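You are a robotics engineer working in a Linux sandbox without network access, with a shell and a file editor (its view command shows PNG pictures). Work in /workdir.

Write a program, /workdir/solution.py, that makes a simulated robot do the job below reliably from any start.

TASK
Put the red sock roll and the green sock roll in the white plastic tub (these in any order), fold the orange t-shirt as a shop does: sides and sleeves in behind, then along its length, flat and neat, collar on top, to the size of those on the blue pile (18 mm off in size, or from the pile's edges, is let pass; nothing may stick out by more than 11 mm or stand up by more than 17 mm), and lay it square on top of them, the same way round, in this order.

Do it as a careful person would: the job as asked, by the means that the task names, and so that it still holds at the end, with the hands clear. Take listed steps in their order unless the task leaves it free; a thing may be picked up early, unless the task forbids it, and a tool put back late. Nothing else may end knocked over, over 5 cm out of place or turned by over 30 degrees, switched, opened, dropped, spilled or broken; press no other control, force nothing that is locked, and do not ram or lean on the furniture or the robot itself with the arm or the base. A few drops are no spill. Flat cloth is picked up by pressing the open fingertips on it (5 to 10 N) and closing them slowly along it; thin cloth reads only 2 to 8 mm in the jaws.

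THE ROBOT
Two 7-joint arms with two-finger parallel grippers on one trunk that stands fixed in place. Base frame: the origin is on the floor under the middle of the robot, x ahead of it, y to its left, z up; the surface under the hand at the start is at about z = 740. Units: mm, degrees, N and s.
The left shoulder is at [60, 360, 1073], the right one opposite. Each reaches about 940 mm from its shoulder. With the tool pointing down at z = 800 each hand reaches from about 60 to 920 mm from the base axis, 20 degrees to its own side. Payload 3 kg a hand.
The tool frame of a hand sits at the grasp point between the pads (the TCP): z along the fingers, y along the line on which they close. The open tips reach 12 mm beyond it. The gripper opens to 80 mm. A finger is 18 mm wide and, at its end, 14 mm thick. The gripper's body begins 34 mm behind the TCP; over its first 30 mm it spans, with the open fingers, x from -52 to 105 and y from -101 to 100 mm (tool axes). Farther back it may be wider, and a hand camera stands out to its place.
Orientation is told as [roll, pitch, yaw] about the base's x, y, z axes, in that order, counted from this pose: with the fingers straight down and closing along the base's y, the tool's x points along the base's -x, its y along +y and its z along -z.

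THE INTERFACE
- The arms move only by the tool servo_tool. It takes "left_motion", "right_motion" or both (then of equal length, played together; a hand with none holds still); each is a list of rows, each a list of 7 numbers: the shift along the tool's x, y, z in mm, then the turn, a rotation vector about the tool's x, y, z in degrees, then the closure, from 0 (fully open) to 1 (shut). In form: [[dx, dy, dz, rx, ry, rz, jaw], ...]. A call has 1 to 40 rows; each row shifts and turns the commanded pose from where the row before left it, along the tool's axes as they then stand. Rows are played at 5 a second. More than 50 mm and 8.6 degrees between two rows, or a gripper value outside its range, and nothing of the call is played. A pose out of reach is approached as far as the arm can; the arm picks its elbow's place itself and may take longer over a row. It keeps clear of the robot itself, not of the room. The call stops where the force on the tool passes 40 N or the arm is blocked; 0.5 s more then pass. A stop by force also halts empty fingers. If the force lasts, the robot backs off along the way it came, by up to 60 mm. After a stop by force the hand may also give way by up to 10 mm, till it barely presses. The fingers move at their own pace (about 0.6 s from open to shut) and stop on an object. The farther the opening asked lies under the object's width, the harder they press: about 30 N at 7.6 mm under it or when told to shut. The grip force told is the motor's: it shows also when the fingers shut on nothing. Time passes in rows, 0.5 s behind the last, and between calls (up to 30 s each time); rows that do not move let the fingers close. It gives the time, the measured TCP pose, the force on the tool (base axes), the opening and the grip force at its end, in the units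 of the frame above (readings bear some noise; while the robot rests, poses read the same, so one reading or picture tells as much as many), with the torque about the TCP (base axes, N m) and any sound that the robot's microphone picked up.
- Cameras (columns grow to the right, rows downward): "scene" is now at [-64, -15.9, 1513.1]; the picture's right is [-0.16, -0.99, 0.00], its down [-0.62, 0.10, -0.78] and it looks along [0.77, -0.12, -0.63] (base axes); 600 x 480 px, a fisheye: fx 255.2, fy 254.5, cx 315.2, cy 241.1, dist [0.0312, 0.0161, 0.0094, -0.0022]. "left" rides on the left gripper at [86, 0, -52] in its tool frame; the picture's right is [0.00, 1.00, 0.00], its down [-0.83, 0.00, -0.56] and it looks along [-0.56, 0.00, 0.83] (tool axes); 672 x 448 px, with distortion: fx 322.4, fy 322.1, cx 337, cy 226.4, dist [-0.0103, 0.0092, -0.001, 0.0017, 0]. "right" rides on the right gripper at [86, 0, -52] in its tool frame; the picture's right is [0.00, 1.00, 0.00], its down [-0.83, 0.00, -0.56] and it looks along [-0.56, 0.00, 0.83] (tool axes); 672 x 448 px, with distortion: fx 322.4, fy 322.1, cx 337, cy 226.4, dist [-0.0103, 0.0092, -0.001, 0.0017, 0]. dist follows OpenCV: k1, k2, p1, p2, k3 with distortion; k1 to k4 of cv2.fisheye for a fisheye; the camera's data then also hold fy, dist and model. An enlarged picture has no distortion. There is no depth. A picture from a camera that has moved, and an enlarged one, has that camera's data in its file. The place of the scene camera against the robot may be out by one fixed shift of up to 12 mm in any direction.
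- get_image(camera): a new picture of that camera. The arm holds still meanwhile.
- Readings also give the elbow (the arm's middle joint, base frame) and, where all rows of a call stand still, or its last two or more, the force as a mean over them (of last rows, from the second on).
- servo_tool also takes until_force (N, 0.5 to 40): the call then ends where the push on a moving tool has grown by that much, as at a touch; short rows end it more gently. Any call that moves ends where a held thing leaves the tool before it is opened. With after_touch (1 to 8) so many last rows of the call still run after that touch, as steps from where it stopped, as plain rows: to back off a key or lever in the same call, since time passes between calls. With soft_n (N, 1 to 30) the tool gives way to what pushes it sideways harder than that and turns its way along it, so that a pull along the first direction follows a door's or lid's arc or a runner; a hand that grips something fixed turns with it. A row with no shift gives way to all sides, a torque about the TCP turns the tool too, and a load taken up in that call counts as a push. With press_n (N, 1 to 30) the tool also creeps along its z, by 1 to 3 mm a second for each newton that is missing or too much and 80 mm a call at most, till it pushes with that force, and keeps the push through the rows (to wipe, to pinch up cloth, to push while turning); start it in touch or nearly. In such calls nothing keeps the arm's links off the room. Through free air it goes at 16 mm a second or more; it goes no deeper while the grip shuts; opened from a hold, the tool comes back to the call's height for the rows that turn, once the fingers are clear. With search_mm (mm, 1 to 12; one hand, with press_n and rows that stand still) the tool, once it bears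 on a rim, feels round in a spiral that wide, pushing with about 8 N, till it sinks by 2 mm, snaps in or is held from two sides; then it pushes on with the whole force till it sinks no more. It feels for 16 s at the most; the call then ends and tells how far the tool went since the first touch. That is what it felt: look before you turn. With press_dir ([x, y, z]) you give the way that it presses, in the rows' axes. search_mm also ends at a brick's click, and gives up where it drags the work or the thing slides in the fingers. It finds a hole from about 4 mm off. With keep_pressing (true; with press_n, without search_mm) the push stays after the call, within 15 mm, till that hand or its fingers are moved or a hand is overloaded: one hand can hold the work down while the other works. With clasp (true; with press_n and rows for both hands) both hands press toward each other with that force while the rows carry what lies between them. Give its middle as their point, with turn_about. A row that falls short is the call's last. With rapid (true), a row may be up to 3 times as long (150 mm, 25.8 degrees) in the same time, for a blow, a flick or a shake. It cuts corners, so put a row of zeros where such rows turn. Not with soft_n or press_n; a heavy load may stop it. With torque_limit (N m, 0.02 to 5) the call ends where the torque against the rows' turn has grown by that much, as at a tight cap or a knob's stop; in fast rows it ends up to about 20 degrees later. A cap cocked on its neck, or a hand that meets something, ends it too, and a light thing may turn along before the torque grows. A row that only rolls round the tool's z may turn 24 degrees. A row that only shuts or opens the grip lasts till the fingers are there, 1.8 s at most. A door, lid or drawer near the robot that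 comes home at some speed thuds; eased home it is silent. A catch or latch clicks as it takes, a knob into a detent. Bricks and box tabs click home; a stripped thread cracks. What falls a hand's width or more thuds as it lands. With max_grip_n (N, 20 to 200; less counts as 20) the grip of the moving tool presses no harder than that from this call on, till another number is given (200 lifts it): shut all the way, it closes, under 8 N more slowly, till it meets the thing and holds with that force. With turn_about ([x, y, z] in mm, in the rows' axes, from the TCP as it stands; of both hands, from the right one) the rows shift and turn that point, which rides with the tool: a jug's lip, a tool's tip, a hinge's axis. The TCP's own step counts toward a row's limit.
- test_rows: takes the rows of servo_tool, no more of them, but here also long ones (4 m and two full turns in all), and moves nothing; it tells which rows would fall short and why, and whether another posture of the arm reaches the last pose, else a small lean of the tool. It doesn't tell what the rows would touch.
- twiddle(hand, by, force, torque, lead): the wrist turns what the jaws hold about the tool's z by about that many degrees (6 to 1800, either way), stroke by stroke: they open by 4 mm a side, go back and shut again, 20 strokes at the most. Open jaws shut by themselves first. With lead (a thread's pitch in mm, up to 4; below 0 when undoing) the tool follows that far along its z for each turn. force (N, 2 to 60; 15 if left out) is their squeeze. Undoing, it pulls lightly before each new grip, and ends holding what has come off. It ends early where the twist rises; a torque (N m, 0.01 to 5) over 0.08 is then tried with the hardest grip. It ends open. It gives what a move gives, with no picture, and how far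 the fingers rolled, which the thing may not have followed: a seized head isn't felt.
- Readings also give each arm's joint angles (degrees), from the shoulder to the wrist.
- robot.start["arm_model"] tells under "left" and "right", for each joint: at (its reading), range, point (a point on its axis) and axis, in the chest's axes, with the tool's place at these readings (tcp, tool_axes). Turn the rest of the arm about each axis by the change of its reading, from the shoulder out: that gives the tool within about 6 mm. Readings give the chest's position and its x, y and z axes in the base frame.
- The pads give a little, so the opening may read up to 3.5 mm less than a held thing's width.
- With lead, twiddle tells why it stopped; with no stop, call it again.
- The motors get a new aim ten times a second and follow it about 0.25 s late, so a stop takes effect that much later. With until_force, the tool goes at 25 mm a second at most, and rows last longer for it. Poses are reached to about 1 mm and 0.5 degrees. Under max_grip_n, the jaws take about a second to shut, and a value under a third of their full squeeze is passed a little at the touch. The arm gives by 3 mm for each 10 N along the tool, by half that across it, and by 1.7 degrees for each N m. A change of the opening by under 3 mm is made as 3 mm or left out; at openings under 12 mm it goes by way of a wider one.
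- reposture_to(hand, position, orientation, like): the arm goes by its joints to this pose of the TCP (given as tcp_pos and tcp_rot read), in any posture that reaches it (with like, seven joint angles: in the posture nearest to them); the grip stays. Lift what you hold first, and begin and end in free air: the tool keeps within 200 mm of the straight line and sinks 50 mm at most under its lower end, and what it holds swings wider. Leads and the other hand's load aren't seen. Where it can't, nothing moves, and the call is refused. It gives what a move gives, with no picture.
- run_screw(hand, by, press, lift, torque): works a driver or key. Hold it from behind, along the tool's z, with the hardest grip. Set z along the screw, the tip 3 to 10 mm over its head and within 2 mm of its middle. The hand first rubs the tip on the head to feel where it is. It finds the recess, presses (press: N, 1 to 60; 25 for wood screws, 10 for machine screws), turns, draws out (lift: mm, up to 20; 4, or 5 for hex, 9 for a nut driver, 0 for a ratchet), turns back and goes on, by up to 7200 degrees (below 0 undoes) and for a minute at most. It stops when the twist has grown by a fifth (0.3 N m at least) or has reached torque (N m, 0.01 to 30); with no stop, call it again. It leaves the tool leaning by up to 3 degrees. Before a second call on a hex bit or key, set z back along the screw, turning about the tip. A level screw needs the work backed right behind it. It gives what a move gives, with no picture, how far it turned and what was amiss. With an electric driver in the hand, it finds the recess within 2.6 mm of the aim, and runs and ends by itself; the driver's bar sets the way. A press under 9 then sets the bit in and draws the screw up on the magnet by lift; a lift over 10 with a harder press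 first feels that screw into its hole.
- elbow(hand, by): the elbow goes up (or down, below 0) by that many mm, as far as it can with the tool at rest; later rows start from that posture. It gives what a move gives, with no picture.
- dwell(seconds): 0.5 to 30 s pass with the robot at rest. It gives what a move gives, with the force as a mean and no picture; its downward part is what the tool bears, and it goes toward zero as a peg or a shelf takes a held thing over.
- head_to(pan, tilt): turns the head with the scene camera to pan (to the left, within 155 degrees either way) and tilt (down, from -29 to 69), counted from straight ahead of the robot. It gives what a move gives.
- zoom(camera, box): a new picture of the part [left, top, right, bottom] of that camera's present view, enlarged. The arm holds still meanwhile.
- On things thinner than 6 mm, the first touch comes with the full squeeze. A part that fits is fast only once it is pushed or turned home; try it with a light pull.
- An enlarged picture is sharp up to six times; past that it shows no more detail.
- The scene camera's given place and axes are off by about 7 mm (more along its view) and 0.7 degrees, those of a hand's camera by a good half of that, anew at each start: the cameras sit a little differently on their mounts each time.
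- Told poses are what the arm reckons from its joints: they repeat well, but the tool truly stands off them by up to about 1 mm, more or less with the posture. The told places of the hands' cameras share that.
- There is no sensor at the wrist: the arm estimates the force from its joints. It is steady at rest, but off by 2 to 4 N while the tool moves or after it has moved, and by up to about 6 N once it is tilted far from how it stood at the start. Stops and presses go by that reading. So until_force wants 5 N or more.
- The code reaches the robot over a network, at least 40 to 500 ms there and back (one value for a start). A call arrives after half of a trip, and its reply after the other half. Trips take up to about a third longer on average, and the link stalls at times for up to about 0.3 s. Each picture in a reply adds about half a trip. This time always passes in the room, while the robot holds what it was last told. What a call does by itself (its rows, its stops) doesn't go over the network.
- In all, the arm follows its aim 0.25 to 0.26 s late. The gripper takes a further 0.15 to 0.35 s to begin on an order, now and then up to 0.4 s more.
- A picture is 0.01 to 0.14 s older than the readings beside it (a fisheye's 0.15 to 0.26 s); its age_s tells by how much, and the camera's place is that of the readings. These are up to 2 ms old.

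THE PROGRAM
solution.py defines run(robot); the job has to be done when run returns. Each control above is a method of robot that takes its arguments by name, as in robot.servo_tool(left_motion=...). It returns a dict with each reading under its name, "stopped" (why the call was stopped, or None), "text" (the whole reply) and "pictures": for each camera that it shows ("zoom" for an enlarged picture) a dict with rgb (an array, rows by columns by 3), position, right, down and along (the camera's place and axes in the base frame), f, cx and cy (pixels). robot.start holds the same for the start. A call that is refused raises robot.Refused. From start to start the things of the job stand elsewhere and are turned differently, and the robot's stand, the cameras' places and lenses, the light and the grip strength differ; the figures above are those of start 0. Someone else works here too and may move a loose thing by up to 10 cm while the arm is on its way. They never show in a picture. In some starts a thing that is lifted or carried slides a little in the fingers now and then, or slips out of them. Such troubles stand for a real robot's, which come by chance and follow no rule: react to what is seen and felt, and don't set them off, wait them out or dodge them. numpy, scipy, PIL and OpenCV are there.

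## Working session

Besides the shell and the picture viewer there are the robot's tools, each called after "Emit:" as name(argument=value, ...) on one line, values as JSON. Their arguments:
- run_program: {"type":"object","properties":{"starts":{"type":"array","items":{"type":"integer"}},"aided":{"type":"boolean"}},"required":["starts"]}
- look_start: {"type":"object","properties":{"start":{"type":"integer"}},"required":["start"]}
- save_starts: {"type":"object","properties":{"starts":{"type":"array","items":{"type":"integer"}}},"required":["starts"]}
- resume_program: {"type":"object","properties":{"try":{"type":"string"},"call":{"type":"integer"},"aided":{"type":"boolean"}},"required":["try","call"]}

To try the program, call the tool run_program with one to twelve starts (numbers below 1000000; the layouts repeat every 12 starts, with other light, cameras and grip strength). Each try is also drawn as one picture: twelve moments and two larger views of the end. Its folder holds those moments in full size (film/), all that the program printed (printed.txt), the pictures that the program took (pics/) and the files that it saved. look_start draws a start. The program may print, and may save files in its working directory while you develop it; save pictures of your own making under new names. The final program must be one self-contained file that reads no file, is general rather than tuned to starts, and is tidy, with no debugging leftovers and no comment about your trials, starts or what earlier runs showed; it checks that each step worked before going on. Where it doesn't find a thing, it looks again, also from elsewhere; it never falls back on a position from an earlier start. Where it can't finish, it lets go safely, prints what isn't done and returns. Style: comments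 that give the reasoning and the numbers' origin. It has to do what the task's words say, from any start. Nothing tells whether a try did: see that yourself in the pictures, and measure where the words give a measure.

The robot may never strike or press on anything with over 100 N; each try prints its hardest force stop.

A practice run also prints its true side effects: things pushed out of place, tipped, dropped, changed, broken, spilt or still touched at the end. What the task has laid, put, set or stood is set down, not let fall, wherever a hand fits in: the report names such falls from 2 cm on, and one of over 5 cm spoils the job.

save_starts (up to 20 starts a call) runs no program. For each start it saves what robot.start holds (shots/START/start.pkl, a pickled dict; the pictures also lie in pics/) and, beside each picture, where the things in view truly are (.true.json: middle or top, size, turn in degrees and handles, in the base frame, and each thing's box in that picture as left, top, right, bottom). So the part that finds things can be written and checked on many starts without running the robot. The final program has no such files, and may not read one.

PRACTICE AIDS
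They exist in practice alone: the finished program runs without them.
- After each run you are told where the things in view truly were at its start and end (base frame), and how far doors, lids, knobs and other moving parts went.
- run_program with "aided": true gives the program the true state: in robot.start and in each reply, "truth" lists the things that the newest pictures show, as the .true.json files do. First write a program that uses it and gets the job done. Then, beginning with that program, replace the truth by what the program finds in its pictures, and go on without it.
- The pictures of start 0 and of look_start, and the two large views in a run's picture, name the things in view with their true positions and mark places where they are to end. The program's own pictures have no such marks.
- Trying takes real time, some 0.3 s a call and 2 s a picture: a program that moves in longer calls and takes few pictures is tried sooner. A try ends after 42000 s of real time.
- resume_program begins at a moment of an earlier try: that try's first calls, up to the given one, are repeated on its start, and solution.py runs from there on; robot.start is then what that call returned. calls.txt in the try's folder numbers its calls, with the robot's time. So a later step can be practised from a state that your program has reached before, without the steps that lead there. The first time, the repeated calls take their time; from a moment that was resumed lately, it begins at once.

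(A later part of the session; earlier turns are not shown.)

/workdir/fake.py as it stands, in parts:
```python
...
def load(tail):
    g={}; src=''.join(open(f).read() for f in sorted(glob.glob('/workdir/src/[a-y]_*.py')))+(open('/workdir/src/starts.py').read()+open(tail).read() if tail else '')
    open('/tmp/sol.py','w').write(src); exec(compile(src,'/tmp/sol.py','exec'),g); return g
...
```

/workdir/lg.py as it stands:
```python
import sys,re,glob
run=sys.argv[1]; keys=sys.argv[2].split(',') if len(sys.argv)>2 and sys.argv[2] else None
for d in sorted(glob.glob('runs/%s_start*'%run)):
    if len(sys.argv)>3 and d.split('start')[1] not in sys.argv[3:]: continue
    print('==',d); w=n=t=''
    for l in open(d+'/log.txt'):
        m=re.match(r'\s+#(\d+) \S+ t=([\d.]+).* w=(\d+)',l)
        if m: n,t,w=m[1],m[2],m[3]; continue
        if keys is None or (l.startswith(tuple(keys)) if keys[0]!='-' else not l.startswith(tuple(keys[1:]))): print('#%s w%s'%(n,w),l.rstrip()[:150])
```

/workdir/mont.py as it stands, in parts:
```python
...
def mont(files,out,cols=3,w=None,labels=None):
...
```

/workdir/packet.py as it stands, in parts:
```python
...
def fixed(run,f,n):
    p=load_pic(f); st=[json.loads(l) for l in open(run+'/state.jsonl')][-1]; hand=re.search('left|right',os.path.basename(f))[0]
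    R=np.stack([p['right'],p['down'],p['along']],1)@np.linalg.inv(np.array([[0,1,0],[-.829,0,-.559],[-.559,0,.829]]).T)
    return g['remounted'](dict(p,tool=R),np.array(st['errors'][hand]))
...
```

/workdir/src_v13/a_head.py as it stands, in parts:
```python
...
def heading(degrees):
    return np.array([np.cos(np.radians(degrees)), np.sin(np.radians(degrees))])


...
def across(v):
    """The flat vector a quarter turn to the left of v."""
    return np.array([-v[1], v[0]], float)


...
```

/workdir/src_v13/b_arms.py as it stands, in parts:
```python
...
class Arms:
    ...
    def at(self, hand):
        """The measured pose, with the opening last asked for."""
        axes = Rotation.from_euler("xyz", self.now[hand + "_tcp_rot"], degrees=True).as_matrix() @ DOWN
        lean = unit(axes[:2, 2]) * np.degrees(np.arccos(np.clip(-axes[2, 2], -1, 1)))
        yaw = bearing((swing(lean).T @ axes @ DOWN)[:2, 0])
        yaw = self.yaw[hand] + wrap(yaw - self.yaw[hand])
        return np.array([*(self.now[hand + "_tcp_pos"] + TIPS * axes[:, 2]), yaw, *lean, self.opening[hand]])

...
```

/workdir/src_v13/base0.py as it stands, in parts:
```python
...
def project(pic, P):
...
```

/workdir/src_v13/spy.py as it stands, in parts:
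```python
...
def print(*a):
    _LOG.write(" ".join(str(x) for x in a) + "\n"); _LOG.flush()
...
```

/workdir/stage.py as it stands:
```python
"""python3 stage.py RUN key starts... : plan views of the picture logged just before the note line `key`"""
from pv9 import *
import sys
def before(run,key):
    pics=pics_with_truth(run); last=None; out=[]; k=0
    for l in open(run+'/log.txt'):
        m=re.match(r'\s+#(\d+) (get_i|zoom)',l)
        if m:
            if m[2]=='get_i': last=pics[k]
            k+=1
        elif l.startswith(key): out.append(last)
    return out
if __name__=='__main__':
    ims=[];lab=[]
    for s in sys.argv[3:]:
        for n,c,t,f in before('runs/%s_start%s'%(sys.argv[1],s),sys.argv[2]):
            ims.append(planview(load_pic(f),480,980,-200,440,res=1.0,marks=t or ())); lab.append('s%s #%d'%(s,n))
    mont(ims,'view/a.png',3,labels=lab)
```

Emit:
run_program(starts=[34,36,37,38,39,40,41,42,43,44,45,47], aided=true)

```text
start 34: the program ran to its end; ended at 125 s after 70 calls; force stops 0; side effects: none; picture: runs/028_start34/film.png
truly, at the start (base frame, mm): red sock roll middle [655.0, -141.0, 762.0], turned -112.0 degrees; tub top [909.0, -249.0, 744.0], turned -92.0 degrees; green sock roll middle [777.0, -132.0, 762.0], turned -106.0 degrees; orange t-shirt middle [724.0, 407.0, 769.0], its own corners (two of the hem, then the upper outer ends) [[737.0, 322.0, 746.0], [756.0, 410.0, 758.0], [628.0, 370.0, 745.0], [799.0, 402.0, 745.0]], the middle of its top edge [628.0, 458.0, 747.0], 19% lying open; folded blue t-shirt middle [677.0, -334.0, 771.0], turned -90.0 degrees; folded blue t-shirt middle [683.0, -340.0, 750.0], turned -93.0 degrees; grey laundry basket middle [719.0, 414.0, 770.0], turned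 -81.0 degrees; white plastic tub middle [909.0, -249.0, 762.0], turned -92.0 degrees
truly, at the end (base frame, mm): red sock roll middle [899.0, -212.0, 766.0], turned -2.0 degrees; tub top [908.0, -249.0, 744.0], turned -92.0 degrees; green sock roll middle [897.0, -284.0, 766.0], turned -3.0 degrees; orange t-shirt middle [724.0, 407.0, 769.0], its own corners (two of the hem, then the upper outer ends) [[737.0, 322.0, 746.0], [756.0, 410.0, 758.0], [628.0, 370.0, 745.0], [799.0, 402.0, 745.0]], the middle of its top edge [628.0, 458.0, 747.0], 19% lying open; grey laundry basket middle [719.0, 414.0, 770.0], turned -81.0 degrees; folded blue t-shirt middle [677.0, -334.0, 771.0], turned -90.0 degrees; folded blue t-shirt middle [683.0, -340.0, 750.0], turned -93.0 degrees

start 36: the program ran to its end; ended at 154 s after 70 calls; force stops 0; side effects: none; picture: runs/028_start36/film.png
truly, at the start (base frame, mm): red sock roll middle [627.0, -194.0, 762.0], turned -79.0 degrees; tub top [941.0, -318.0, 744.0], turned -84.0 degrees; green sock roll middle [760.0, -197.0, 762.0], turned -99.0 degrees; orange t-shirt middle [735.0, 362.0, 769.0], its own corners (two of the hem, then the upper outer ends) [[723.0, 277.0, 746.0], [768.0, 355.0, 758.0], [633.0, 356.0, 745.0], [806.0, 336.0, 745.0]], the middle of its top edge [659.0, 440.0, 747.0], 19% lying open; folded blue t-shirt middle [698.0, -389.0, 771.0], turned -75.0 degrees; folded blue t-shirt middle [705.0, -393.0, 750.0], turned -77.0 degrees; grey laundry basket middle [733.0, 370.0, 770.0], turned -99.0 degrees; white plastic tub middle [941.0, -318.0, 762.0], turned -84.0 degrees
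truly, at the end (base frame, mm): red sock roll middle [934.0, -360.0, 767.0], turned 5.0 degrees; tub top [941.0, -319.0, 744.0], turned -83.0 degrees; green sock roll middle [927.0, -285.0, 766.0], turned 7.0 degrees; orange t-shirt middle [735.0, 362.0, 769.0], its own corners (two of the hem, then the upper outer ends) [[723.0, 277.0, 746.0], [768.0, 355.0, 758.0], [633.0, 356.0, 745.0], [806.0, 336.0, 745.0]], the middle of its top edge [659.0, 440.0, 747.0], 19% lying open; folded blue t-shirt middle [698.0, -389.0, 771.0], turned -75.0 degrees; folded blue t-shirt middle [705.0, -393.0, 750.0], turned -77.0 degrees; grey laundry basket middle [733.0, 370.0, 770.0], turned -99.0 degrees

start 37: the program ran to its end; ended at 123 s after 70 calls; force stops 0; side effects: none; picture: runs/028_start37/film.png
truly, at the start (base frame, mm): red sock roll middle [669.0, -173.0, 762.0], turned -75.0 degrees; tub top [917.0, -275.0, 744.0], turned -90.0 degrees; green sock roll middle [767.0, -191.0, 762.0], turned -98.0 degrees; orange t-shirt middle [742.0, 318.0, 769.0], its own corners (two of the hem, then the upper outer ends) [[737.0, 233.0, 746.0], [774.0, 314.0, 758.0], [641.0, 304.0, 745.0], [814.0, 297.0, 745.0]], the middle of its top edge [660.0, 390.0, 747.0], 19% lying open; grey laundry basket middle [739.0, 326.0, 770.0], turned -94.0 degrees; folded blue t-shirt middle [685.0, -374.0, 771.0], turned -83.0 degrees; folded blue t-shirt middle [692.0, -378.0, 750.0], turned -86.0 degrees; white plastic tub middle [917.0, -275.0, 762.0], turned -90.0 degrees
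truly, at the end (base frame, mm): red sock roll middle [906.0, -236.0, 766.0], turned 0.0 degrees; tub top [916.0, -274.0, 744.0], turned -90.0 degrees; green sock roll middle [908.0, -313.0, 767.0], turned 0.0 degrees; orange t-shirt middle [742.0, 318.0, 769.0], its own corners (two of the hem, then the upper outer ends) [[737.0, 233.0, 746.0], [774.0, 314.0, 758.0], [641.0, 304.0, 745.0], [814.0, 297.0, 745.0]], the middle of its top edge [660.0, 390.0, 747.0], 19% lying open; folded blue t-shirt middle [685.0, -374.0, 771.0], turned -83.0 degrees; folded blue t-shirt middle [692.0, -378.0, 750.0], turned -86.0 degrees; grey laundry basket middle [739.0, 326.0, 770.0], turned -94.0 degrees

start 38: the program ran to its end; ended at 168 s after 80 calls; force stops 0; side effects: none; picture: runs/028_start38/film.png
truly, at the start (base frame, mm): red sock roll middle [624.0, -332.0, 762.0], turned -104.0 degrees; tub top [936.0, -455.0, 744.0], turned -86.0 degrees; green sock roll middle [750.0, -349.0, 762.0], turned -94.0 degrees; orange t-shirt middle [712.0, 191.0, 769.0], its own corners (two of the hem, then the upper outer ends) [[716.0, 105.0, 746.0], [744.0, 190.0, 758.0], [613.0, 165.0, 745.0], [785.0, 178.0, 745.0]], the middle of its top edge [622.0, 253.0, 747.0], 19% lying open; grey laundry basket middle [708.0, 198.0, 770.0], turned -88.0 degrees; folded blue t-shirt middle [683.0, -526.0, 771.0], turned -97.0 degrees; folded blue t-shirt middle [689.0, -532.0, 750.0], turned -100.0 degrees
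truly, at the end (base frame, mm): red sock roll middle [931.0, -492.0, 766.0], turned 4.0 degrees; green sock roll middle [922.0, -420.0, 766.0], turned 5.0 degrees; orange t-shirt middle [712.0, 191.0, 769.0], its own corners (two of the hem, then the upper outer ends) [[716.0, 105.0, 746.0], [744.0, 190.0, 758.0], [613.0, 165.0, 745.0], [785.0, 178.0, 745.0]], the middle of its top edge [622.0, 253.0, 747.0], 19% lying open; folded blue t-shirt middle [683.0, -526.0, 771.0], turned -97.0 degrees; folded blue t-shirt middle [689.0, -532.0, 750.0], turned -100.0 degrees

start 39: the program ran to its end; ended at 123 s after 70 calls; force stops 0; side effects: none; picture: runs/028_start39/film.png
truly, at the start (base frame, mm): red sock roll middle [621.0, -221.0, 762.0], turned -62.0 degrees; tub top [927.0, -335.0, 744.0], turned -83.0 degrees; green sock roll middle [744.0, -229.0, 762.0], turned -93.0 degrees; orange t-shirt middle [711.0, 285.0, 769.0], its own corners (two of the hem, then the upper outer ends) [[713.0, 199.0, 746.0], [744.0, 283.0, 758.0], [612.0, 262.0, 745.0], [785.0, 270.0, 745.0]], the middle of its top edge [624.0, 350.0, 747.0], 19% lying open; grey laundry basket middle [708.0, 292.0, 770.0], turned -90.0 degrees; folded blue t-shirt middle [693.0, -427.0, 771.0], turned -89.0 degrees; folded blue t-shirt middle [699.0, -432.0, 750.0], turned -92.0 degrees
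truly, at the end (base frame, mm): red sock roll middle [916.0, -376.0, 766.0], turned 7.0 degrees; green sock roll middle [909.0, -304.0, 766.0], turned 7.0 degrees; orange t-shirt middle [711.0, 285.0, 769.0], its own corners (two of the hem, then the upper outer ends) [[713.0, 199.0, 746.0], [744.0, 283.0, 758.0], [612.0, 262.0, 745.0], [785.0, 270.0, 745.0]], the middle of its top edge [624.0, 350.0, 747.0], 19% lying open; folded blue t-shirt middle [693.0, -427.0, 771.0], turned -89.0 degrees; folded blue t-shirt middle [699.0, -432.0, 750.0], turned -92.0 degrees; grey laundry basket middle [708.0, 292.0, 770.0], turned -90.0 degrees

start 40: the program ran to its end; ended at 141 s after 79 calls; force stops 0; side effects: none; picture: runs/028_start40/film.png
truly, at the start (base frame, mm): red sock roll middle [613.0, -292.0, 762.0], turned -109.0 degrees; tub top [947.0, -403.0, 744.0], turned -96.0 degrees; green sock roll middle [747.0, -297.0, 762.0], turned -94.0 degrees; orange t-shirt middle [723.0, 261.0, 769.0], its own corners (two of the hem, then the upper outer ends) [[707.0, 177.0, 746.0], [755.0, 253.0, 758.0], [621.0, 259.0, 745.0], [792.0, 232.0, 745.0]], the middle of its top edge [650.0, 342.0, 747.0], 19% lying open; folded blue t-shirt middle [678.0, -482.0, 771.0], turned -95.0 degrees; grey laundry basket middle [721.0, 269.0, 770.0], turned -101.0 degrees; folded blue t-shirt middle [684.0, -488.0, 750.0], turned -98.0 degrees
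truly, at the end (base frame, mm): red sock roll middle [945.0, -367.0, 766.0], turned -7.0 degrees; tub top [946.0, -404.0, 744.0], turned -96.0 degrees; green sock roll middle [933.0, -438.0, 766.0], turned -6.0 degrees; orange t-shirt middle [723.0, 261.0, 769.0], its own corners (two of the hem, then the upper outer ends) [[707.0, 177.0, 746.0], [755.0, 253.0, 758.0], [621.0, 259.0, 745.0], [792.0, 232.0, 745.0]], the middle of its top edge [650.0, 342.0, 747.0], 19% lying open; folded blue t-shirt middle [678.0, -482.0, 771.0], turned -95.0 degrees; folded blue t-shirt middle [684.0, -488.0, 750.0], turned -98.0 degrees

start 41: the program ran to its end; ended at 126 s after 70 calls; force stops 0; side effects: none; picture: runs/028_start41/film.png
truly, at the start (base frame, mm): red sock roll middle [625.0, -230.0, 762.0], turned -109.0 degrees; tub top [920.0, -368.0, 744.0], turned -102.0 degrees; green sock roll middle [771.0, -240.0, 762.0], turned -78.0 degrees; orange t-shirt middle [737.0, 255.0, 769.0], its own corners (two of the hem, then the upper outer ends) [[726.0, 170.0, 746.0], [769.0, 248.0, 758.0], [635.0, 247.0, 745.0], [807.0, 229.0, 745.0]], the middle of its top edge [660.0, 332.0, 747.0], 19% lying open; folded blue t-shirt middle [683.0, -414.0, 771.0], turned -87.0 degrees; grey laundry basket middle [734.0, 263.0, 770.0], turned -98.0 degrees; folded blue t-shirt middle [690.0, -419.0, 750.0], turned -90.0 degrees
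truly, at the end (base frame, mm): red sock roll middle [920.0, -324.0, 766.0], turned -9.0 degrees; tub top [919.0, -370.0, 744.0], turned -102.0 degrees; green sock roll middle [900.0, -402.0, 766.0], turned -12.0 degrees; orange t-shirt middle [737.0, 255.0, 769.0], its own corners (two of the hem, then the upper outer ends) [[726.0, 170.0, 746.0], [769.0, 248.0, 758.0], [635.0, 247.0, 745.0], [807.0, 229.0, 745.0]], the middle of its top edge [660.0, 332.0, 747.0], 19% lying open; folded blue t-shirt middle [683.0, -414.0, 771.0], turned -87.0 degrees; folded blue t-shirt middle [690.0, -419.0, 750.0], turned -90.0 degrees

start 42: the program ran to its end; ended at 182 s after 79 calls; force stops 0; side effects: none; picture: runs/028_start42/film.png
truly, at the start (base frame, mm): red sock roll middle [637.0, -39.0, 762.0], turned -91.0 degrees; tub top [935.0, -177.0, 744.0], turned -83.0 degrees; green sock roll middle [760.0, -32.0, 762.0], turned -113.0 degrees; orange t-shirt middle [716.0, 459.0, 769.0], its own corners (two of the hem, then the upper outer ends) [[712.0, 373.0, 746.0], [749.0, 455.0, 758.0], [615.0, 442.0, 745.0], [788.0, 439.0, 745.0]], the middle of its top edge [633.0, 529.0, 747.0], 19% lying open; folded blue t-shirt middle [699.0, -215.0, 771.0], turned -89.0 degrees; folded blue t-shirt middle [705.0, -220.0, 750.0], turned -91.0 degrees; grey laundry basket middle [713.0, 466.0, 770.0], turned -93.0 degrees; white plastic tub middle [935.0, -177.0, 762.0], turned -83.0 degrees
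truly, at the end (base frame, mm): red sock roll middle [929.0, -208.0, 766.0], turned 9.0 degrees; tub top [935.0, -177.0, 744.0], turned -83.0 degrees; green sock roll middle [930.0, -140.0, 766.0], turned 8.0 degrees; orange t-shirt middle [716.0, 459.0, 769.0], its own corners (two of the hem, then the upper outer ends) [[712.0, 373.0, 746.0], [749.0, 455.0, 758.0], [615.0, 442.0, 745.0], [788.0, 439.0, 745.0]], the middle of its top edge [633.0, 529.0, 747.0], 19% lying open; grey laundry basket middle [713.0, 466.0, 770.0], turned -93.0 degrees

start 43: the program ran to its end; ended at 130 s after 70 calls; force stops 0; side effects: none; picture: runs/028_start43/film.png
truly, at the start (base frame, mm): red sock roll middle [656.0, -175.0, 762.0], turned -72.0 degrees; tub top [940.0, -283.0, 744.0], turned -90.0 degrees; green sock roll middle [746.0, -181.0, 762.0], turned -96.0 degrees; orange t-shirt middle [736.0, 309.0, 769.0], its own corners (two of the hem, then the upper outer ends) [[728.0, 224.0, 746.0], [769.0, 304.0, 758.0], [635.0, 298.0, 745.0], [808.0, 286.0, 745.0]], the middle of its top edge [657.0, 384.0, 747.0], 19% lying open; grey laundry basket middle [734.0, 317.0, 770.0], turned -96.0 degrees; folded blue t-shirt middle [698.0, -394.0, 771.0], turned -82.0 degrees; folded blue t-shirt middle [705.0, -399.0, 750.0], turned -85.0 degrees
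truly, at the end (base frame, mm): red sock roll middle [929.0, -247.0, 766.0], turned 0.0 degrees; tub top [939.0, -285.0, 744.0], turned -89.0 degrees; green sock roll middle [929.0, -318.0, 766.0], turned 0.0 degrees; orange t-shirt middle [736.0, 309.0, 769.0], its own corners (two of the hem, then the upper outer ends) [[728.0, 224.0, 746.0], [769.0, 304.0, 758.0], [635.0, 298.0, 745.0], [808.0, 286.0, 745.0]], the middle of its top edge [657.0, 384.0, 747.0], 19% lying open; folded blue t-shirt middle [698.0, -394.0, 771.0], turned -82.0 degrees; folded blue t-shirt middle [705.0, -399.0, 750.0], turned -85.0 degrees; grey laundry basket middle [734.0, 317.0, 770.0], turned -96.0 degrees

start 44: the program ran to its end; ended at 127 s after 70 calls; force stops 0; side effects: none; picture: runs/028_start44/film.png
truly, at the start (base frame, mm): red sock roll middle [635.0, -121.0, 762.0], turned -111.0 degrees; tub top [943.0, -264.0, 744.0], turned -96.0 degrees; green sock roll middle [737.0, -150.0, 762.0], turned -106.0 degrees; orange t-shirt middle [738.0, 391.0, 769.0], its own corners (two of the hem, then the upper outer ends) [[744.0, 305.0, 746.0], [771.0, 391.0, 758.0], [640.0, 363.0, 745.0], [813.0, 379.0, 745.0]], the middle of its top edge [648.0, 452.0, 747.0], 19% lying open; folded blue t-shirt middle [699.0, -315.0, 771.0], turned -89.0 degrees; folded blue t-shirt middle [705.0, -320.0, 750.0], turned -91.0 degrees; grey laundry basket middle [735.0, 398.0, 770.0], turned -87.0 degrees
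truly, at the end (base frame, mm): red sock roll middle [942.0, -226.0, 766.0], turned -9.0 degrees; tub top [943.0, -266.0, 744.0], turned -95.0 degrees; green sock roll middle [930.0, -299.0, 766.0], turned -4.0 degrees; orange t-shirt middle [738.0, 391.0, 769.0], its own corners (two of the hem, then the upper outer ends) [[744.0, 305.0, 746.0], [771.0, 391.0, 758.0], [640.0, 363.0, 745.0], [813.0, 379.0, 745.0]], the middle of its top edge [648.0, 452.0, 747.0], 19% lying open; grey laundry basket middle [735.0, 398.0, 770.0], turned -87.0 degrees; folded blue t-shirt middle [699.0, -315.0, 771.0], turned -89.0 degrees; folded blue t-shirt middle [705.0, -320.0, 750.0], turned -91.0 degrees

start 45: the program ran to its end; ended at 124 s after 70 calls; force stops 0; side effects: none; picture: runs/028_start45/film.png
truly, at the start (base frame, mm): red sock roll middle [640.0, -228.0, 762.0], turned -105.0 degrees; tub top [937.0, -328.0, 744.0], turned -93.0 degrees; green sock roll middle [754.0, -268.0, 762.0], turned -98.0 degrees; orange t-shirt middle [724.0, 301.0, 769.0], its own corners (two of the hem, then the upper outer ends) [[732.0, 216.0, 746.0], [756.0, 302.0, 758.0], [626.0, 271.0, 745.0], [798.0, 292.0, 745.0]], the middle of its top edge [631.0, 360.0, 747.0], 19% lying open; grey laundry basket middle [720.0, 309.0, 770.0], turned -85.0 degrees; folded blue t-shirt middle [698.0, -431.0, 771.0], turned -88.0 degrees; folded blue t-shirt middle [705.0, -437.0, 750.0], turned -90.0 degrees
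truly, at the end (base frame, mm): red sock roll middle [927.0, -286.0, 766.0], turned -1.0 degrees; tub top [936.0, -329.0, 744.0], turned -92.0 degrees; green sock roll middle [923.0, -363.0, 766.0], turned -3.0 degrees; orange t-shirt middle [724.0, 301.0, 769.0], its own corners (two of the hem, then the upper outer ends) [[732.0, 216.0, 746.0], [756.0, 302.0, 758.0], [626.0, 271.0, 745.0], [798.0, 292.0, 745.0]], the middle of its top edge [631.0, 360.0, 747.0], 19% lying open; folded blue t-shirt middle [698.0, -431.0, 771.0], turned -88.0 degrees; folded blue t-shirt middle [705.0, -437.0, 750.0], turned -90.0 degrees; grey laundry basket middle [720.0, 309.0, 770.0], turned -85.0 degrees

start 47: the program ran to its end; ended at 131 s after 70 calls; force stops 0; side effects: none; picture: runs/028_start47/film.png
truly, at the start (base frame, mm): red sock roll middle [615.0, -332.0, 762.0], turned -116.0 degrees; tub top [941.0, -440.0, 744.0], turned -83.0 degrees; green sock roll middle [757.0, -322.0, 762.0], turned -107.0 degrees; orange t-shirt middle [723.0, 219.0, 769.0], its own corners (two of the hem, then the upper outer ends) [[718.0, 133.0, 746.0], [755.0, 215.0, 758.0], [622.0, 203.0, 745.0], [795.0, 199.0, 745.0]], the middle of its top edge [640.0, 290.0, 747.0], 19% lying open; folded blue t-shirt middle [681.0, -510.0, 771.0], turned -89.0 degrees; grey laundry basket middle [720.0, 227.0, 770.0], turned -94.0 degrees; folded blue t-shirt middle [688.0, -515.0, 750.0], turned -91.0 degrees
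truly, at the end (base frame, mm): red sock roll middle [938.0, -476.0, 766.0], turned 6.0 degrees; green sock roll middle [926.0, -402.0, 766.0], turned 7.0 degrees; orange t-shirt middle [723.0, 219.0, 769.0], its own corners (two of the hem, then the upper outer ends) [[718.0, 133.0, 746.0], [755.0, 215.0, 758.0], [622.0, 203.0, 745.0], [795.0, 199.0, 745.0]], the middle of its top edge [640.0, 290.0, 747.0], 19% lying open; folded blue t-shirt middle [681.0, -510.0, 771.0], turned -89.0 degrees; folded blue t-shirt middle [688.0, -515.0, 750.0], turned -91.0 degrees
```

```bash
cd /workdir && python3 lg.py 028 "sock,FAIL" | cut -c1-170 | head -50; cat > t_sd.py <<'EOF'
from packet import *
ims=[];lab=[]
for s in sys.argv[1:]:
    run='runs/028_start%s'%s
    for n,c,t,f in before(run,'side')+before(run,'heap'):
        p=fixed(run,f,n); im=p['rgb'].copy()
        o=g['coloured'](p,'orange')>0.5; b=g['coloured'](p,'blue')>0.5
        for m,col in ((o,(255,255,0)),(b,(0,255,255))):
            cs,_=cv2.findContours(m.astype(np.uint8),cv2.RETR_LIST,cv2.CHAIN_APPROX_NONE); cv2.drawContours(im,cs,-1,col,1)
        ims.append(cv2.resize(im[::-1,::-1],None,fx=.7,fy=.7,interpolation=cv2.INTER_AREA)); lab.append('s%s #%d z%.0f'%(s,n,p['position'][2]))
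mont(ims,'view/a.png',4,labels=lab)
EOF
python3 t_sd.py 34 36 38 42
```

```text
== runs/028_start34
#22 w90 sock [[ 652.9 -140.7] 68.2 72x39] [[ 776.  -130.7] 74.1 84x61] [655.0, -135.0, 755.0, 68.0, -5.0, -13.0, 76.0] 1.0
#38 w176 sock [[ 774.7 -130.6] 74.1 72x41] [[ 908.4 -217.5] -4.5 62x39] [776.0, -125.0, 755.0, 74.0, -4.0, -13.0, 76.0] 1.0
== runs/028_start36
#22 w111 sock [[ 623.8 -195.4] -79.4 68x40] [[ 760.7 -195.4] 81.6 76x66] [623.0, -190.0, 755.0, 101.0, 5.0, -26.0, 76.0] 1.0
#38 w211 sock [[ 757.6 -196.4] 81.0 69x42] [759.0, -190.0, 755.0, 81.0, -4.0, -26.0, 76.0] 1.0
== runs/028_start37
#22 w85 sock [[ 666.8 -172.4] -75.4 67x40] [[ 766.6 -186.1] 82.9 74x61] [665.0, -167.0, 755.0, 105.0, 7.0, -25.0, 76.0] 1.0
#38 w166 sock [[ 764.7 -187.7] 82.2 69x41] [[ 925.8 -238.5] 0.0 81x38] [765.0, -182.0, 755.0, 82.0, -4.0, -26.0, 76.0] 1.0
== runs/028_start38
#22 w108 sock [[ 622.  -330.2] 76.0 67x40] [[ 748.8 -349.2] 86.6 69x65] [623.0, -324.0, 755.0, 76.0, -6.0, -25.0, 76.0] 1.0
#38 w205 sock [[ 746.9 -349. ] 86.2 67x42] [747.0, -343.0, 755.0, 86.0, -2.0, -26.0, 76.0] 1.0
#48 w256 sock [[ 781.  -286.2] 81.0 68x41] [[ 918.3 -506.9] -54.5 59x29] [782.0, -280.0, 755.0, 81.0, -4.0, -26.0, 76.0] 1.0
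== runs/028_start39
#22 w87 sock [[ 618.4 -224.6] -62.1 67x40] [[ 742.9 -227.7] 87.0 71x66] [616.0, -219.0, 755.0, 118.0, 12.0, -23.0, 76.0] 1.0
#38 w177 sock [[ 741.  -229.1] 85.9 67x41] [741.0, -223.0, 755.0, 86.0, -2.0, -26.0, 76.0] 1.0
== runs/028_start40
#22 w92 sock [[ 611.4 -289.7] 71.6 67x39] [[ 746.4 -295.2] 86.1 69x68] [613.0, -284.0, 755.0, 72.0, -4.0, -13.0, 76.0] 1.0
#38 w183 sock [[ 744.7 -295.7] 86.3 68x42] [[ 968.3 -372.8] -2.7 84x37] [745.0, -290.0, 755.0, 86.0, -2.0, -26.0, 76.0] 1.0
#47 w224 sock [[ 781.  -333.8] -90.0 66x40] [[ 965.1 -371.5] -1.6 84x38] [781.0, -328.0, 755.0, 90.0, -0.0, -26.0, 76.0] 1.0
== runs/028_start41
#22 w91 sock [[ 623.2 -227.5] 70.7 70x40] [[ 770.8 -241.2] -77.9 71x69] [625.0, -222.0, 755.0, 71.0, -9.0, -25.0, 76.0] 1.0
#38 w184 sock [[ 768.8 -241. ] -77.7 67x42] [768.0, -235.0, 755.0, 102.0, 6.0, -25.0, 76.0] 1.0
== runs/028_start42
#22 w119 sock [[634.  -38.2] -90.0 69x40] [[760.4 -29.8] 66.0 90x57] [634.0, -32.0, 755.0, 90.0, -0.0, -26.0, 76.0] 1.0
#31 w171 sock [[758.  -29.4] 66.8 74x40] [[580.2  -3.4] -64.8 76x26] [760.0, -24.0, 755.0, 67.0, -1.0, -2.0, 76.0] 1.0
#47 w273 sock [[569.3 -10.6] -78.2 70x39] [568.0, -5.0, 755.0, 102.0, 5.0, -25.0, 76.0] 1.0
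== runs/028_start43
#22 w88 sock [[ 653.4 -176.2] -70.9 67x41] [[ 745.2 -178.1] 86.6 72x63] [651.0, -171.0, 755.0, 109.0, 9.0, -25.0, 76.0] 1.0
#38 w171 sock [[ 743.6 -180. ] 84.0 68x42] [[ 950.5 -237.8] 0.0 70x15] [744.0, -174.0, 755.0, 84.0, -3.0, -26.0, 76.0] 1.0
== runs/028_start44
#22 w94 sock [[ 633.5 -119.6] 68.7 73x39] [[ 737.6 -147.6] 74.7 79x60] [636.0, -114.0, 755.0, 69.0, -9.0, -24.0, 76.0] 1.0
#38 w179 sock [[ 734.9 -147.5] 75.1 72x41] [736.0, -142.0, 755.0, 75.0, -7.0, -25.0, 76.0] 1.0
== runs/028_start45
#22 w87 sock [[ 636.9 -226.1] 74.1 68x39] [[ 751.1 -266.5] 82.1 70x65] [639.0, -220.0, 755.0, 74.0, -7.0, -25.0, 76.0] 1.0
#38 w176 sock [[ 750.9 -266.3] 82.1 68x41] [[ 948.2 -291.8] 0.0 81x36] [752.0, -260.0, 755.0, 82.0, -4.0, -26.0, 76.0] 1.0
== runs/028_start47
#22 w96 sock [[ 611.1 -328.7] 63.4 69x40] [[ 755.1 -319.3] 75.1 76x68] [614.0, -323.0, 755.0, 63.0, -6.0, -13.0, 76.0] 1.0
#38 w179 sock [[ 753.5 -319.8] 73.1 69x42] [755.0, -314.0, 755.0, 73.0, -8.0, -25.0, 76.0] 1.0
```

View /workdir/view/a.png

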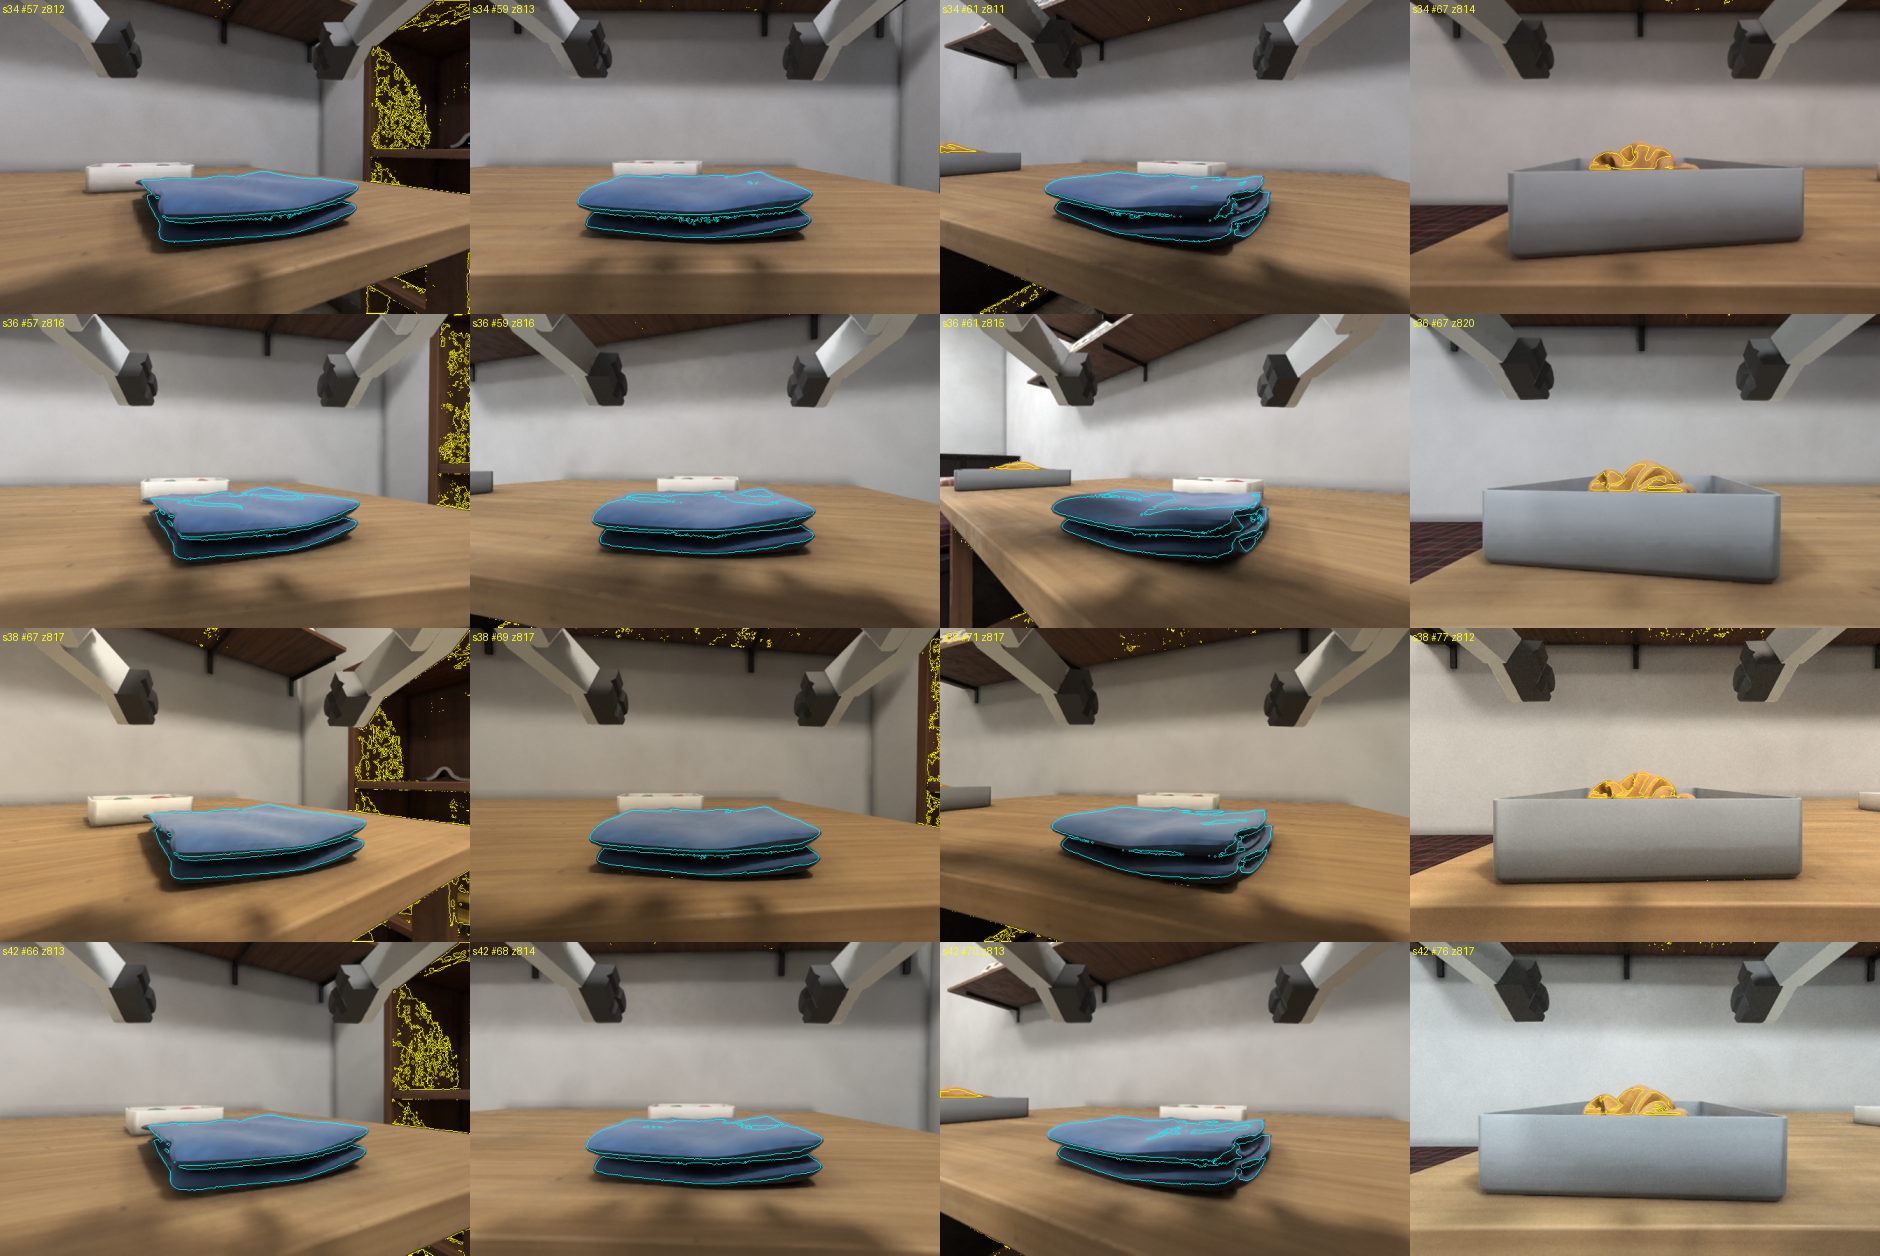

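```bash
cd /workdir && cat > t_sd2.py <<'EOF'
from packet import *
Box=g['Box']; heading=g['heading']; across=g['across']; project=g['project']
for s in (34,36,37,38,39,40,41,42,43,44,45,47):
    run='runs/028_start%s'%s
    st=[json.loads(l) for l in open(run+'/state.jsonl')][-1]; pile=Box(*st['boxes']['pile'])
    pics=[fixed(run,f,n) for n,c,t,f in before(run,'side')]
    along,aside,up=np.mgrid[-126:127:3.,-111:112:3.,-25:15:0.5]
    flat=pile.middle+along[...,None]*heading(pile.turn)+aside[...,None]*across(heading(pile.turn))
    pts=np.concatenate([flat,(781+up)[...,None]],-1)
    solid=np.ones(up.shape,bool); each=[]
    for p in pics:
        t=g['tints'](p); m=((t[...,1]-t[...,0])>0.6).astype(np.float32)
        u,v=project(p,pts); k=g['map_coordinates'](m,[v,u],order=1)>0.5; solid&=k
    H=np.where(solid,up,-25).max(-1); i,j=np.unravel_index(H.argmax(),H.shape)
    # heap
    n,c,t,f=before(run,'heap')[0]; p=fixed(run,f,n); tt=g['tints'](p); 
    warm=(tt[...,0]-tt[...,1])
    b=Box(*st['boxes']['basket']); zz=np.arange(805,850,0.5); yy=np.arange(-90,90,1.)
    P=np.stack(np.broadcast_arrays(b.middle[0]+5,b.middle[1]+yy[:,None],zz[None,:]),-1); u,v=project(p,P)
    w=g['map_coordinates'](warm,[v,u],order=1)
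    tops=[zz[(w>th).any(0)].max() for th in (-0.3,-0.15,0,0.15)]
    print(s,'max',H.max(),'at',along[i,j,0],aside[i,j,0],'cam z %.1f'%pics[1]['position'][2],'| heap',tops,'wall %.2f'%np.median(w[:,-5:]), 'orange p10 %.2f p50 %.2f'%tuple(np.percentile(w[w>-0.15],[10,50])))
EOF
python3 t_sd2.py; grep -n -A12 "^#*  #3[01] " runs/028_start42/log.txt | cut -c1-260 | head -5; sed -n '22,33p' runs/028_start42/log.txt | cut -c1-260
```

```text
34 max 12.5 at -117.0 0.0 cam z 813.1 | heap [np.float64(828.5), np.float64(827.5), np.float64(826.0), np.float64(824.5)] wall -0.47 orange p10 0.06 p50 0.31
36 max 13.5 at -126.0 3.0 cam z 816.1 | heap [np.float64(829.5), np.float64(828.5), np.float64(827.0), np.float64(825.0)] wall -0.45 orange p10 0.01 p50 0.32
37 max 12.5 at -126.0 3.0 cam z 813.9 | heap [np.float64(828.5), np.float64(827.5), np.float64(826.0), np.float64(823.5)] wall -0.45 orange p10 0.01 p50 0.31
38 max 14.5 at -126.0 3.0 cam z 817.0 | heap [np.float64(828.5), np.float64(827.5), np.float64(826.5), np.float64(824.5)] wall -0.45 orange p10 0.06 p50 0.33
39 max 14.5 at -126.0 0.0 cam z 815.0 | heap [np.float64(829.5), np.float64(828.0), np.float64(827.0), np.float64(825.5)] wall -0.46 orange p10 0.05 p50 0.34
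40 max 12.5 at -126.0 -6.0 cam z 811.3 | heap [np.float64(829.0), np.float64(827.5), np.float64(826.5), np.float64(824.5)] wall -0.46 orange p10 0.01 p50 0.32
41 max 13.0 at -126.0 3.0 cam z 813.2 | heap [np.float64(828.5), np.float64(827.5), np.float64(826.0), np.float64(824.5)] wall -0.45 orange p10 0.01 p50 0.33
42 max 13.0 at -126.0 6.0 cam z 813.7 | heap [np.float64(829.5), np.float64(828.0), np.float64(827.0), np.float64(825.5)] wall -0.43 orange p10 0.05 p50 0.36
43 max 13.5 at -123.0 3.0 cam z 812.5 | heap [np.float64(829.0), np.float64(827.5), np.float64(826.5), np.float64(824.5)] wall -0.46 orange p10 0.03 p50 0.34
44 max 13.5 at -126.0 0.0 cam z 814.3 | heap [np.float64(828.5), np.float64(827.5), np.float64(826.5), np.float64(824.5)] wall -0.47 orange p10 0.05 p50 0.33
45 max 11.0 at -126.0 0.0 cam z 810.8 | heap [np.float64(827.5), np.float64(826.5), np.float64(825.5), np.float64(824.0)] wall -0.48 orange p10 0.06 p50 0.32
47 max 12.5 at -126.0 3.0 cam z 813.5 | heap [np.float64(829.5), np.float64(828.0), np.float64(827.0), np.float64(825.5)] wall -0.48 orange p10 0.05 p50 0.35
31:  #30 servo t=67.5(+3.5) w=169 7r  R[694 -60 940][ 0  0 26] w79.2 F[ 0  1 -1] e[ 303 -296 1281] 
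32:  #31 get_i t=67.5(+0.0) w=171 right BLUE [699.0, -215.0] -89.0
33-sock [[758.  -29.4] 66.8 74x40] [[580.2  -3.4] -64.8 76x26] [760.0, -24.0, 755.0, 67.0, -1.0, -2.0, 76.0] 1.0
34-  #32 servo t=70.8(+3.3) w=178 7r  R[762 -25 818][ 0  2 67] w76.2 F[ 0  0 -1] e[ 363 -254 1133] 
35-  #33 servo t=73.9(+3.1) w=185 6r until_force R[760 -24 767][ 0  2 67] w76.2 F[ 1  0 -2] e[ 366 -248 1102] 
  #22 get_i t=45.8(+0.0) w=119 right BLUE [699.0, -215.0] -89.0
sock [[634.  -38.2] -90.0 69x40] [[760.4 -29.8] 66.0 90x57] [634.0, -32.0, 755.0, 90.0, -0.0, -26.0, 76.0] 1.0
  #23 servo t=49.7(+3.9) w=126 10r  R[635 -27 817][ 0 26 90] w76.2 F[0 2 0] e[ 319 -224 1219] 
  #24 servo t=51.9(+2.2) w=133 6r until_force R[635 -26 799][ 0 26 90] w76.2 F[0 1 0] e[ 322 -221 1209] stopped in row 4 (right hand): the force on the tool changed by as much as was asked; the commanded pose now lies on the row's line, as far along as the too
  #25 servo t=53.5(+1.6) w=138 3r  R[634 -27 865][ 0 26 90] w76.2 F[0 2 0] e[ 306 -230 1244] 
  #26 servo t=57.2(+3.7) w=145 13r  R[ 813 -202 1061][   0   25 -168] w79.2 F[ 1 -1 -1] e[ 296 -388 1297] 
  #27 get_i t=57.2(+0.0) w=148 right BLUE [699.0, -215.0] -89.0
  #28 servo t=64.0(+6.8) w=161 24r  R[ 670 -329 1115][0 8 0] w79.2 F[2 0 0] e[ 221 -367 1357] 
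  #29 get_i t=64.0(+0.0) w=163 right BLUE [699.0, -215.0] -89.0
  #30 servo t=67.5(+3.5) w=169 7r  R[694 -60 940][ 0  0 26] w79.2 F[ 0  1 -1] e[ 303 -296 1281] 
  #31 get_i t=67.5(+0.0) w=171 right BLUE [699.0, -215.0] -89.0
sock [[758.  -29.4] 66.8 74x40] [[580.2  -3.4] -64.8 76x26] [760.0, -24.0, 755.0, 67.0, -1.0, -2.0, 76.0] 1.0
```

```bash
cd /workdir && cat > t_hull.py <<'EOF'
from packet import *
import pickle
heading=g['heading']
V=pickle.load(open('vol_027.pkl','rb'))
ims=[];lab=[]
A,B=np.mgrid[-130:130,-115:115].astype(float)
def hull(H,turns,zc,dist=277):
    out=np.full(H.shape,99.)
    for t in turns:
        c=-dist*heading(t); d=np.hypot(A-c[0],B-c[1]); ang=np.degrees(np.arctan2(B-c[1],A-c[0]))
        k=((ang-ang.min())/0.35).astype(int); sl=np.full(k.max()+1,-1.); np.maximum.at(sl,k.ravel(),((H-zc)/d).ravel())
        out=np.minimum(out,zc+sl[k]*d)
    return out
for s,n,t,S,O in V:
    if (int(s),n) not in ((26,181),(26,203),(27,167),(28,226),(28,248),(29,174),(29,196),(29,373),(30,196),(32,298),(33,198),(33,220)): continue
    S=np.where(O,S.astype(np.float32),0); H=cv2.medianBlur(S.argmax(0).astype(np.uint8),5); Q=S.max(0)
    step=cv2.morphologyEx(H,cv2.MORPH_GRADIENT,np.ones((3,3),np.uint8)); m=g['patches'](g['opened']((Q>0.38)&(step<=5),5),0)[0]
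    H=np.where(m,H,0).astype(float)
    U=hull(H,(-28,0,28),30); U[(np.abs(A)>118)|(np.abs(B)>107)]=0
    picks=[];W=U.copy()
    for _ in range(4):
        if W.max()>29:
            i,j=np.unravel_index(W.argmax(),W.shape); near=np.hypot(A-A[i,j],B-B[i,j])<55
            k=near&(W>W.max()-2); p=np.clip((A[k].mean(),B[k].mean()),(-100,-80),(100,80)); picks.append(p); W[near]=0
    for X in (H,U):
        c=cv2.applyColorMap(((X-15).clip(0,30)*8.5).astype(np.uint8),cv2.COLORMAP_JET)[...,::-1].copy()
        for p in picks: cv2.rectangle(c,(int(p[1]+115-14),int(p[0]+130-9)),(int(p[1]+115+14),int(p[0]+130+9)),(255,255,255),2)
        ims.append(c[::-1,::-1].copy()); lab.append('s%s #%d %.0f'%(s,n,X.max()))
mont(ims,'view/a.png',8,labels=lab)
EOF
python3 t_hull.py
```

```text
(no output)
```

View /workdir/view/a.png

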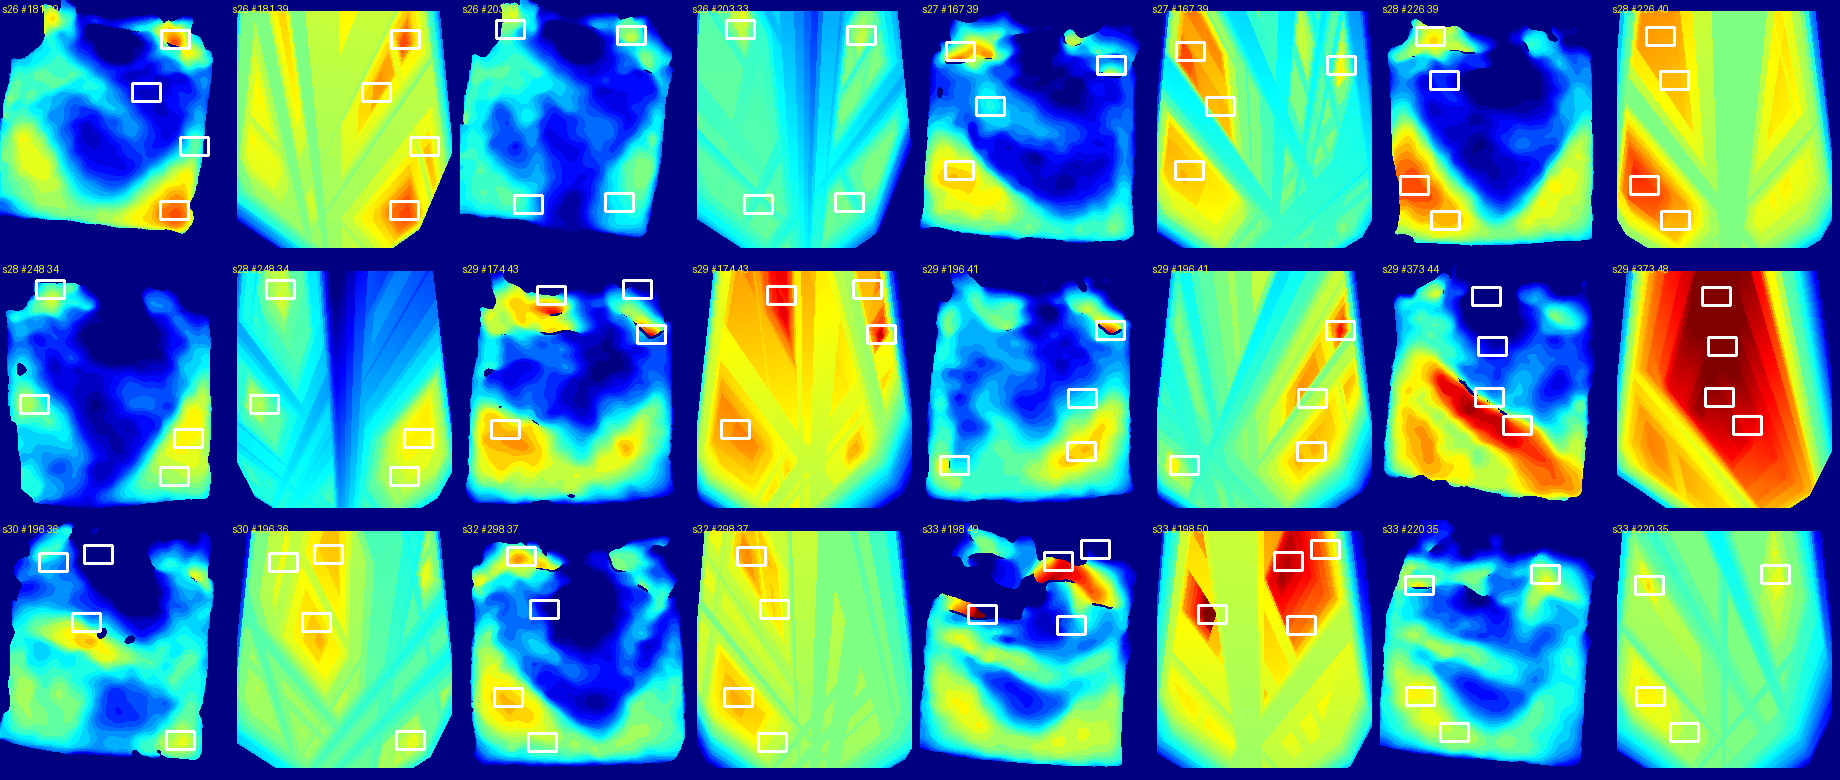

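```bash
cd /workdir && python3 - <<'EOF'
s=open('t_hull.py').read()
a=s.index("    picks=[];W=U.copy()"); b=s.index("    for X in (H,U)")
s=s[:a]+'''    picks=[];W=(U-29)/(277+A)
    for _ in range(4):
        if W.max()>0:
            i,j=np.unravel_index(W.argmax(),W.shape); near=np.hypot((A-A[i,j])/2,B-B[i,j])<45
            k=near&(W>W.max()*0.8); p=np.clip((A[k].mean(),B[k].mean()),(-100,-80),(100,80)); picks.append(p); W[near]=0
'''+s[b:]
open('t_hull.py','w').write(s)
EOF
python3 t_hull.py
```

```text
(no output)
```

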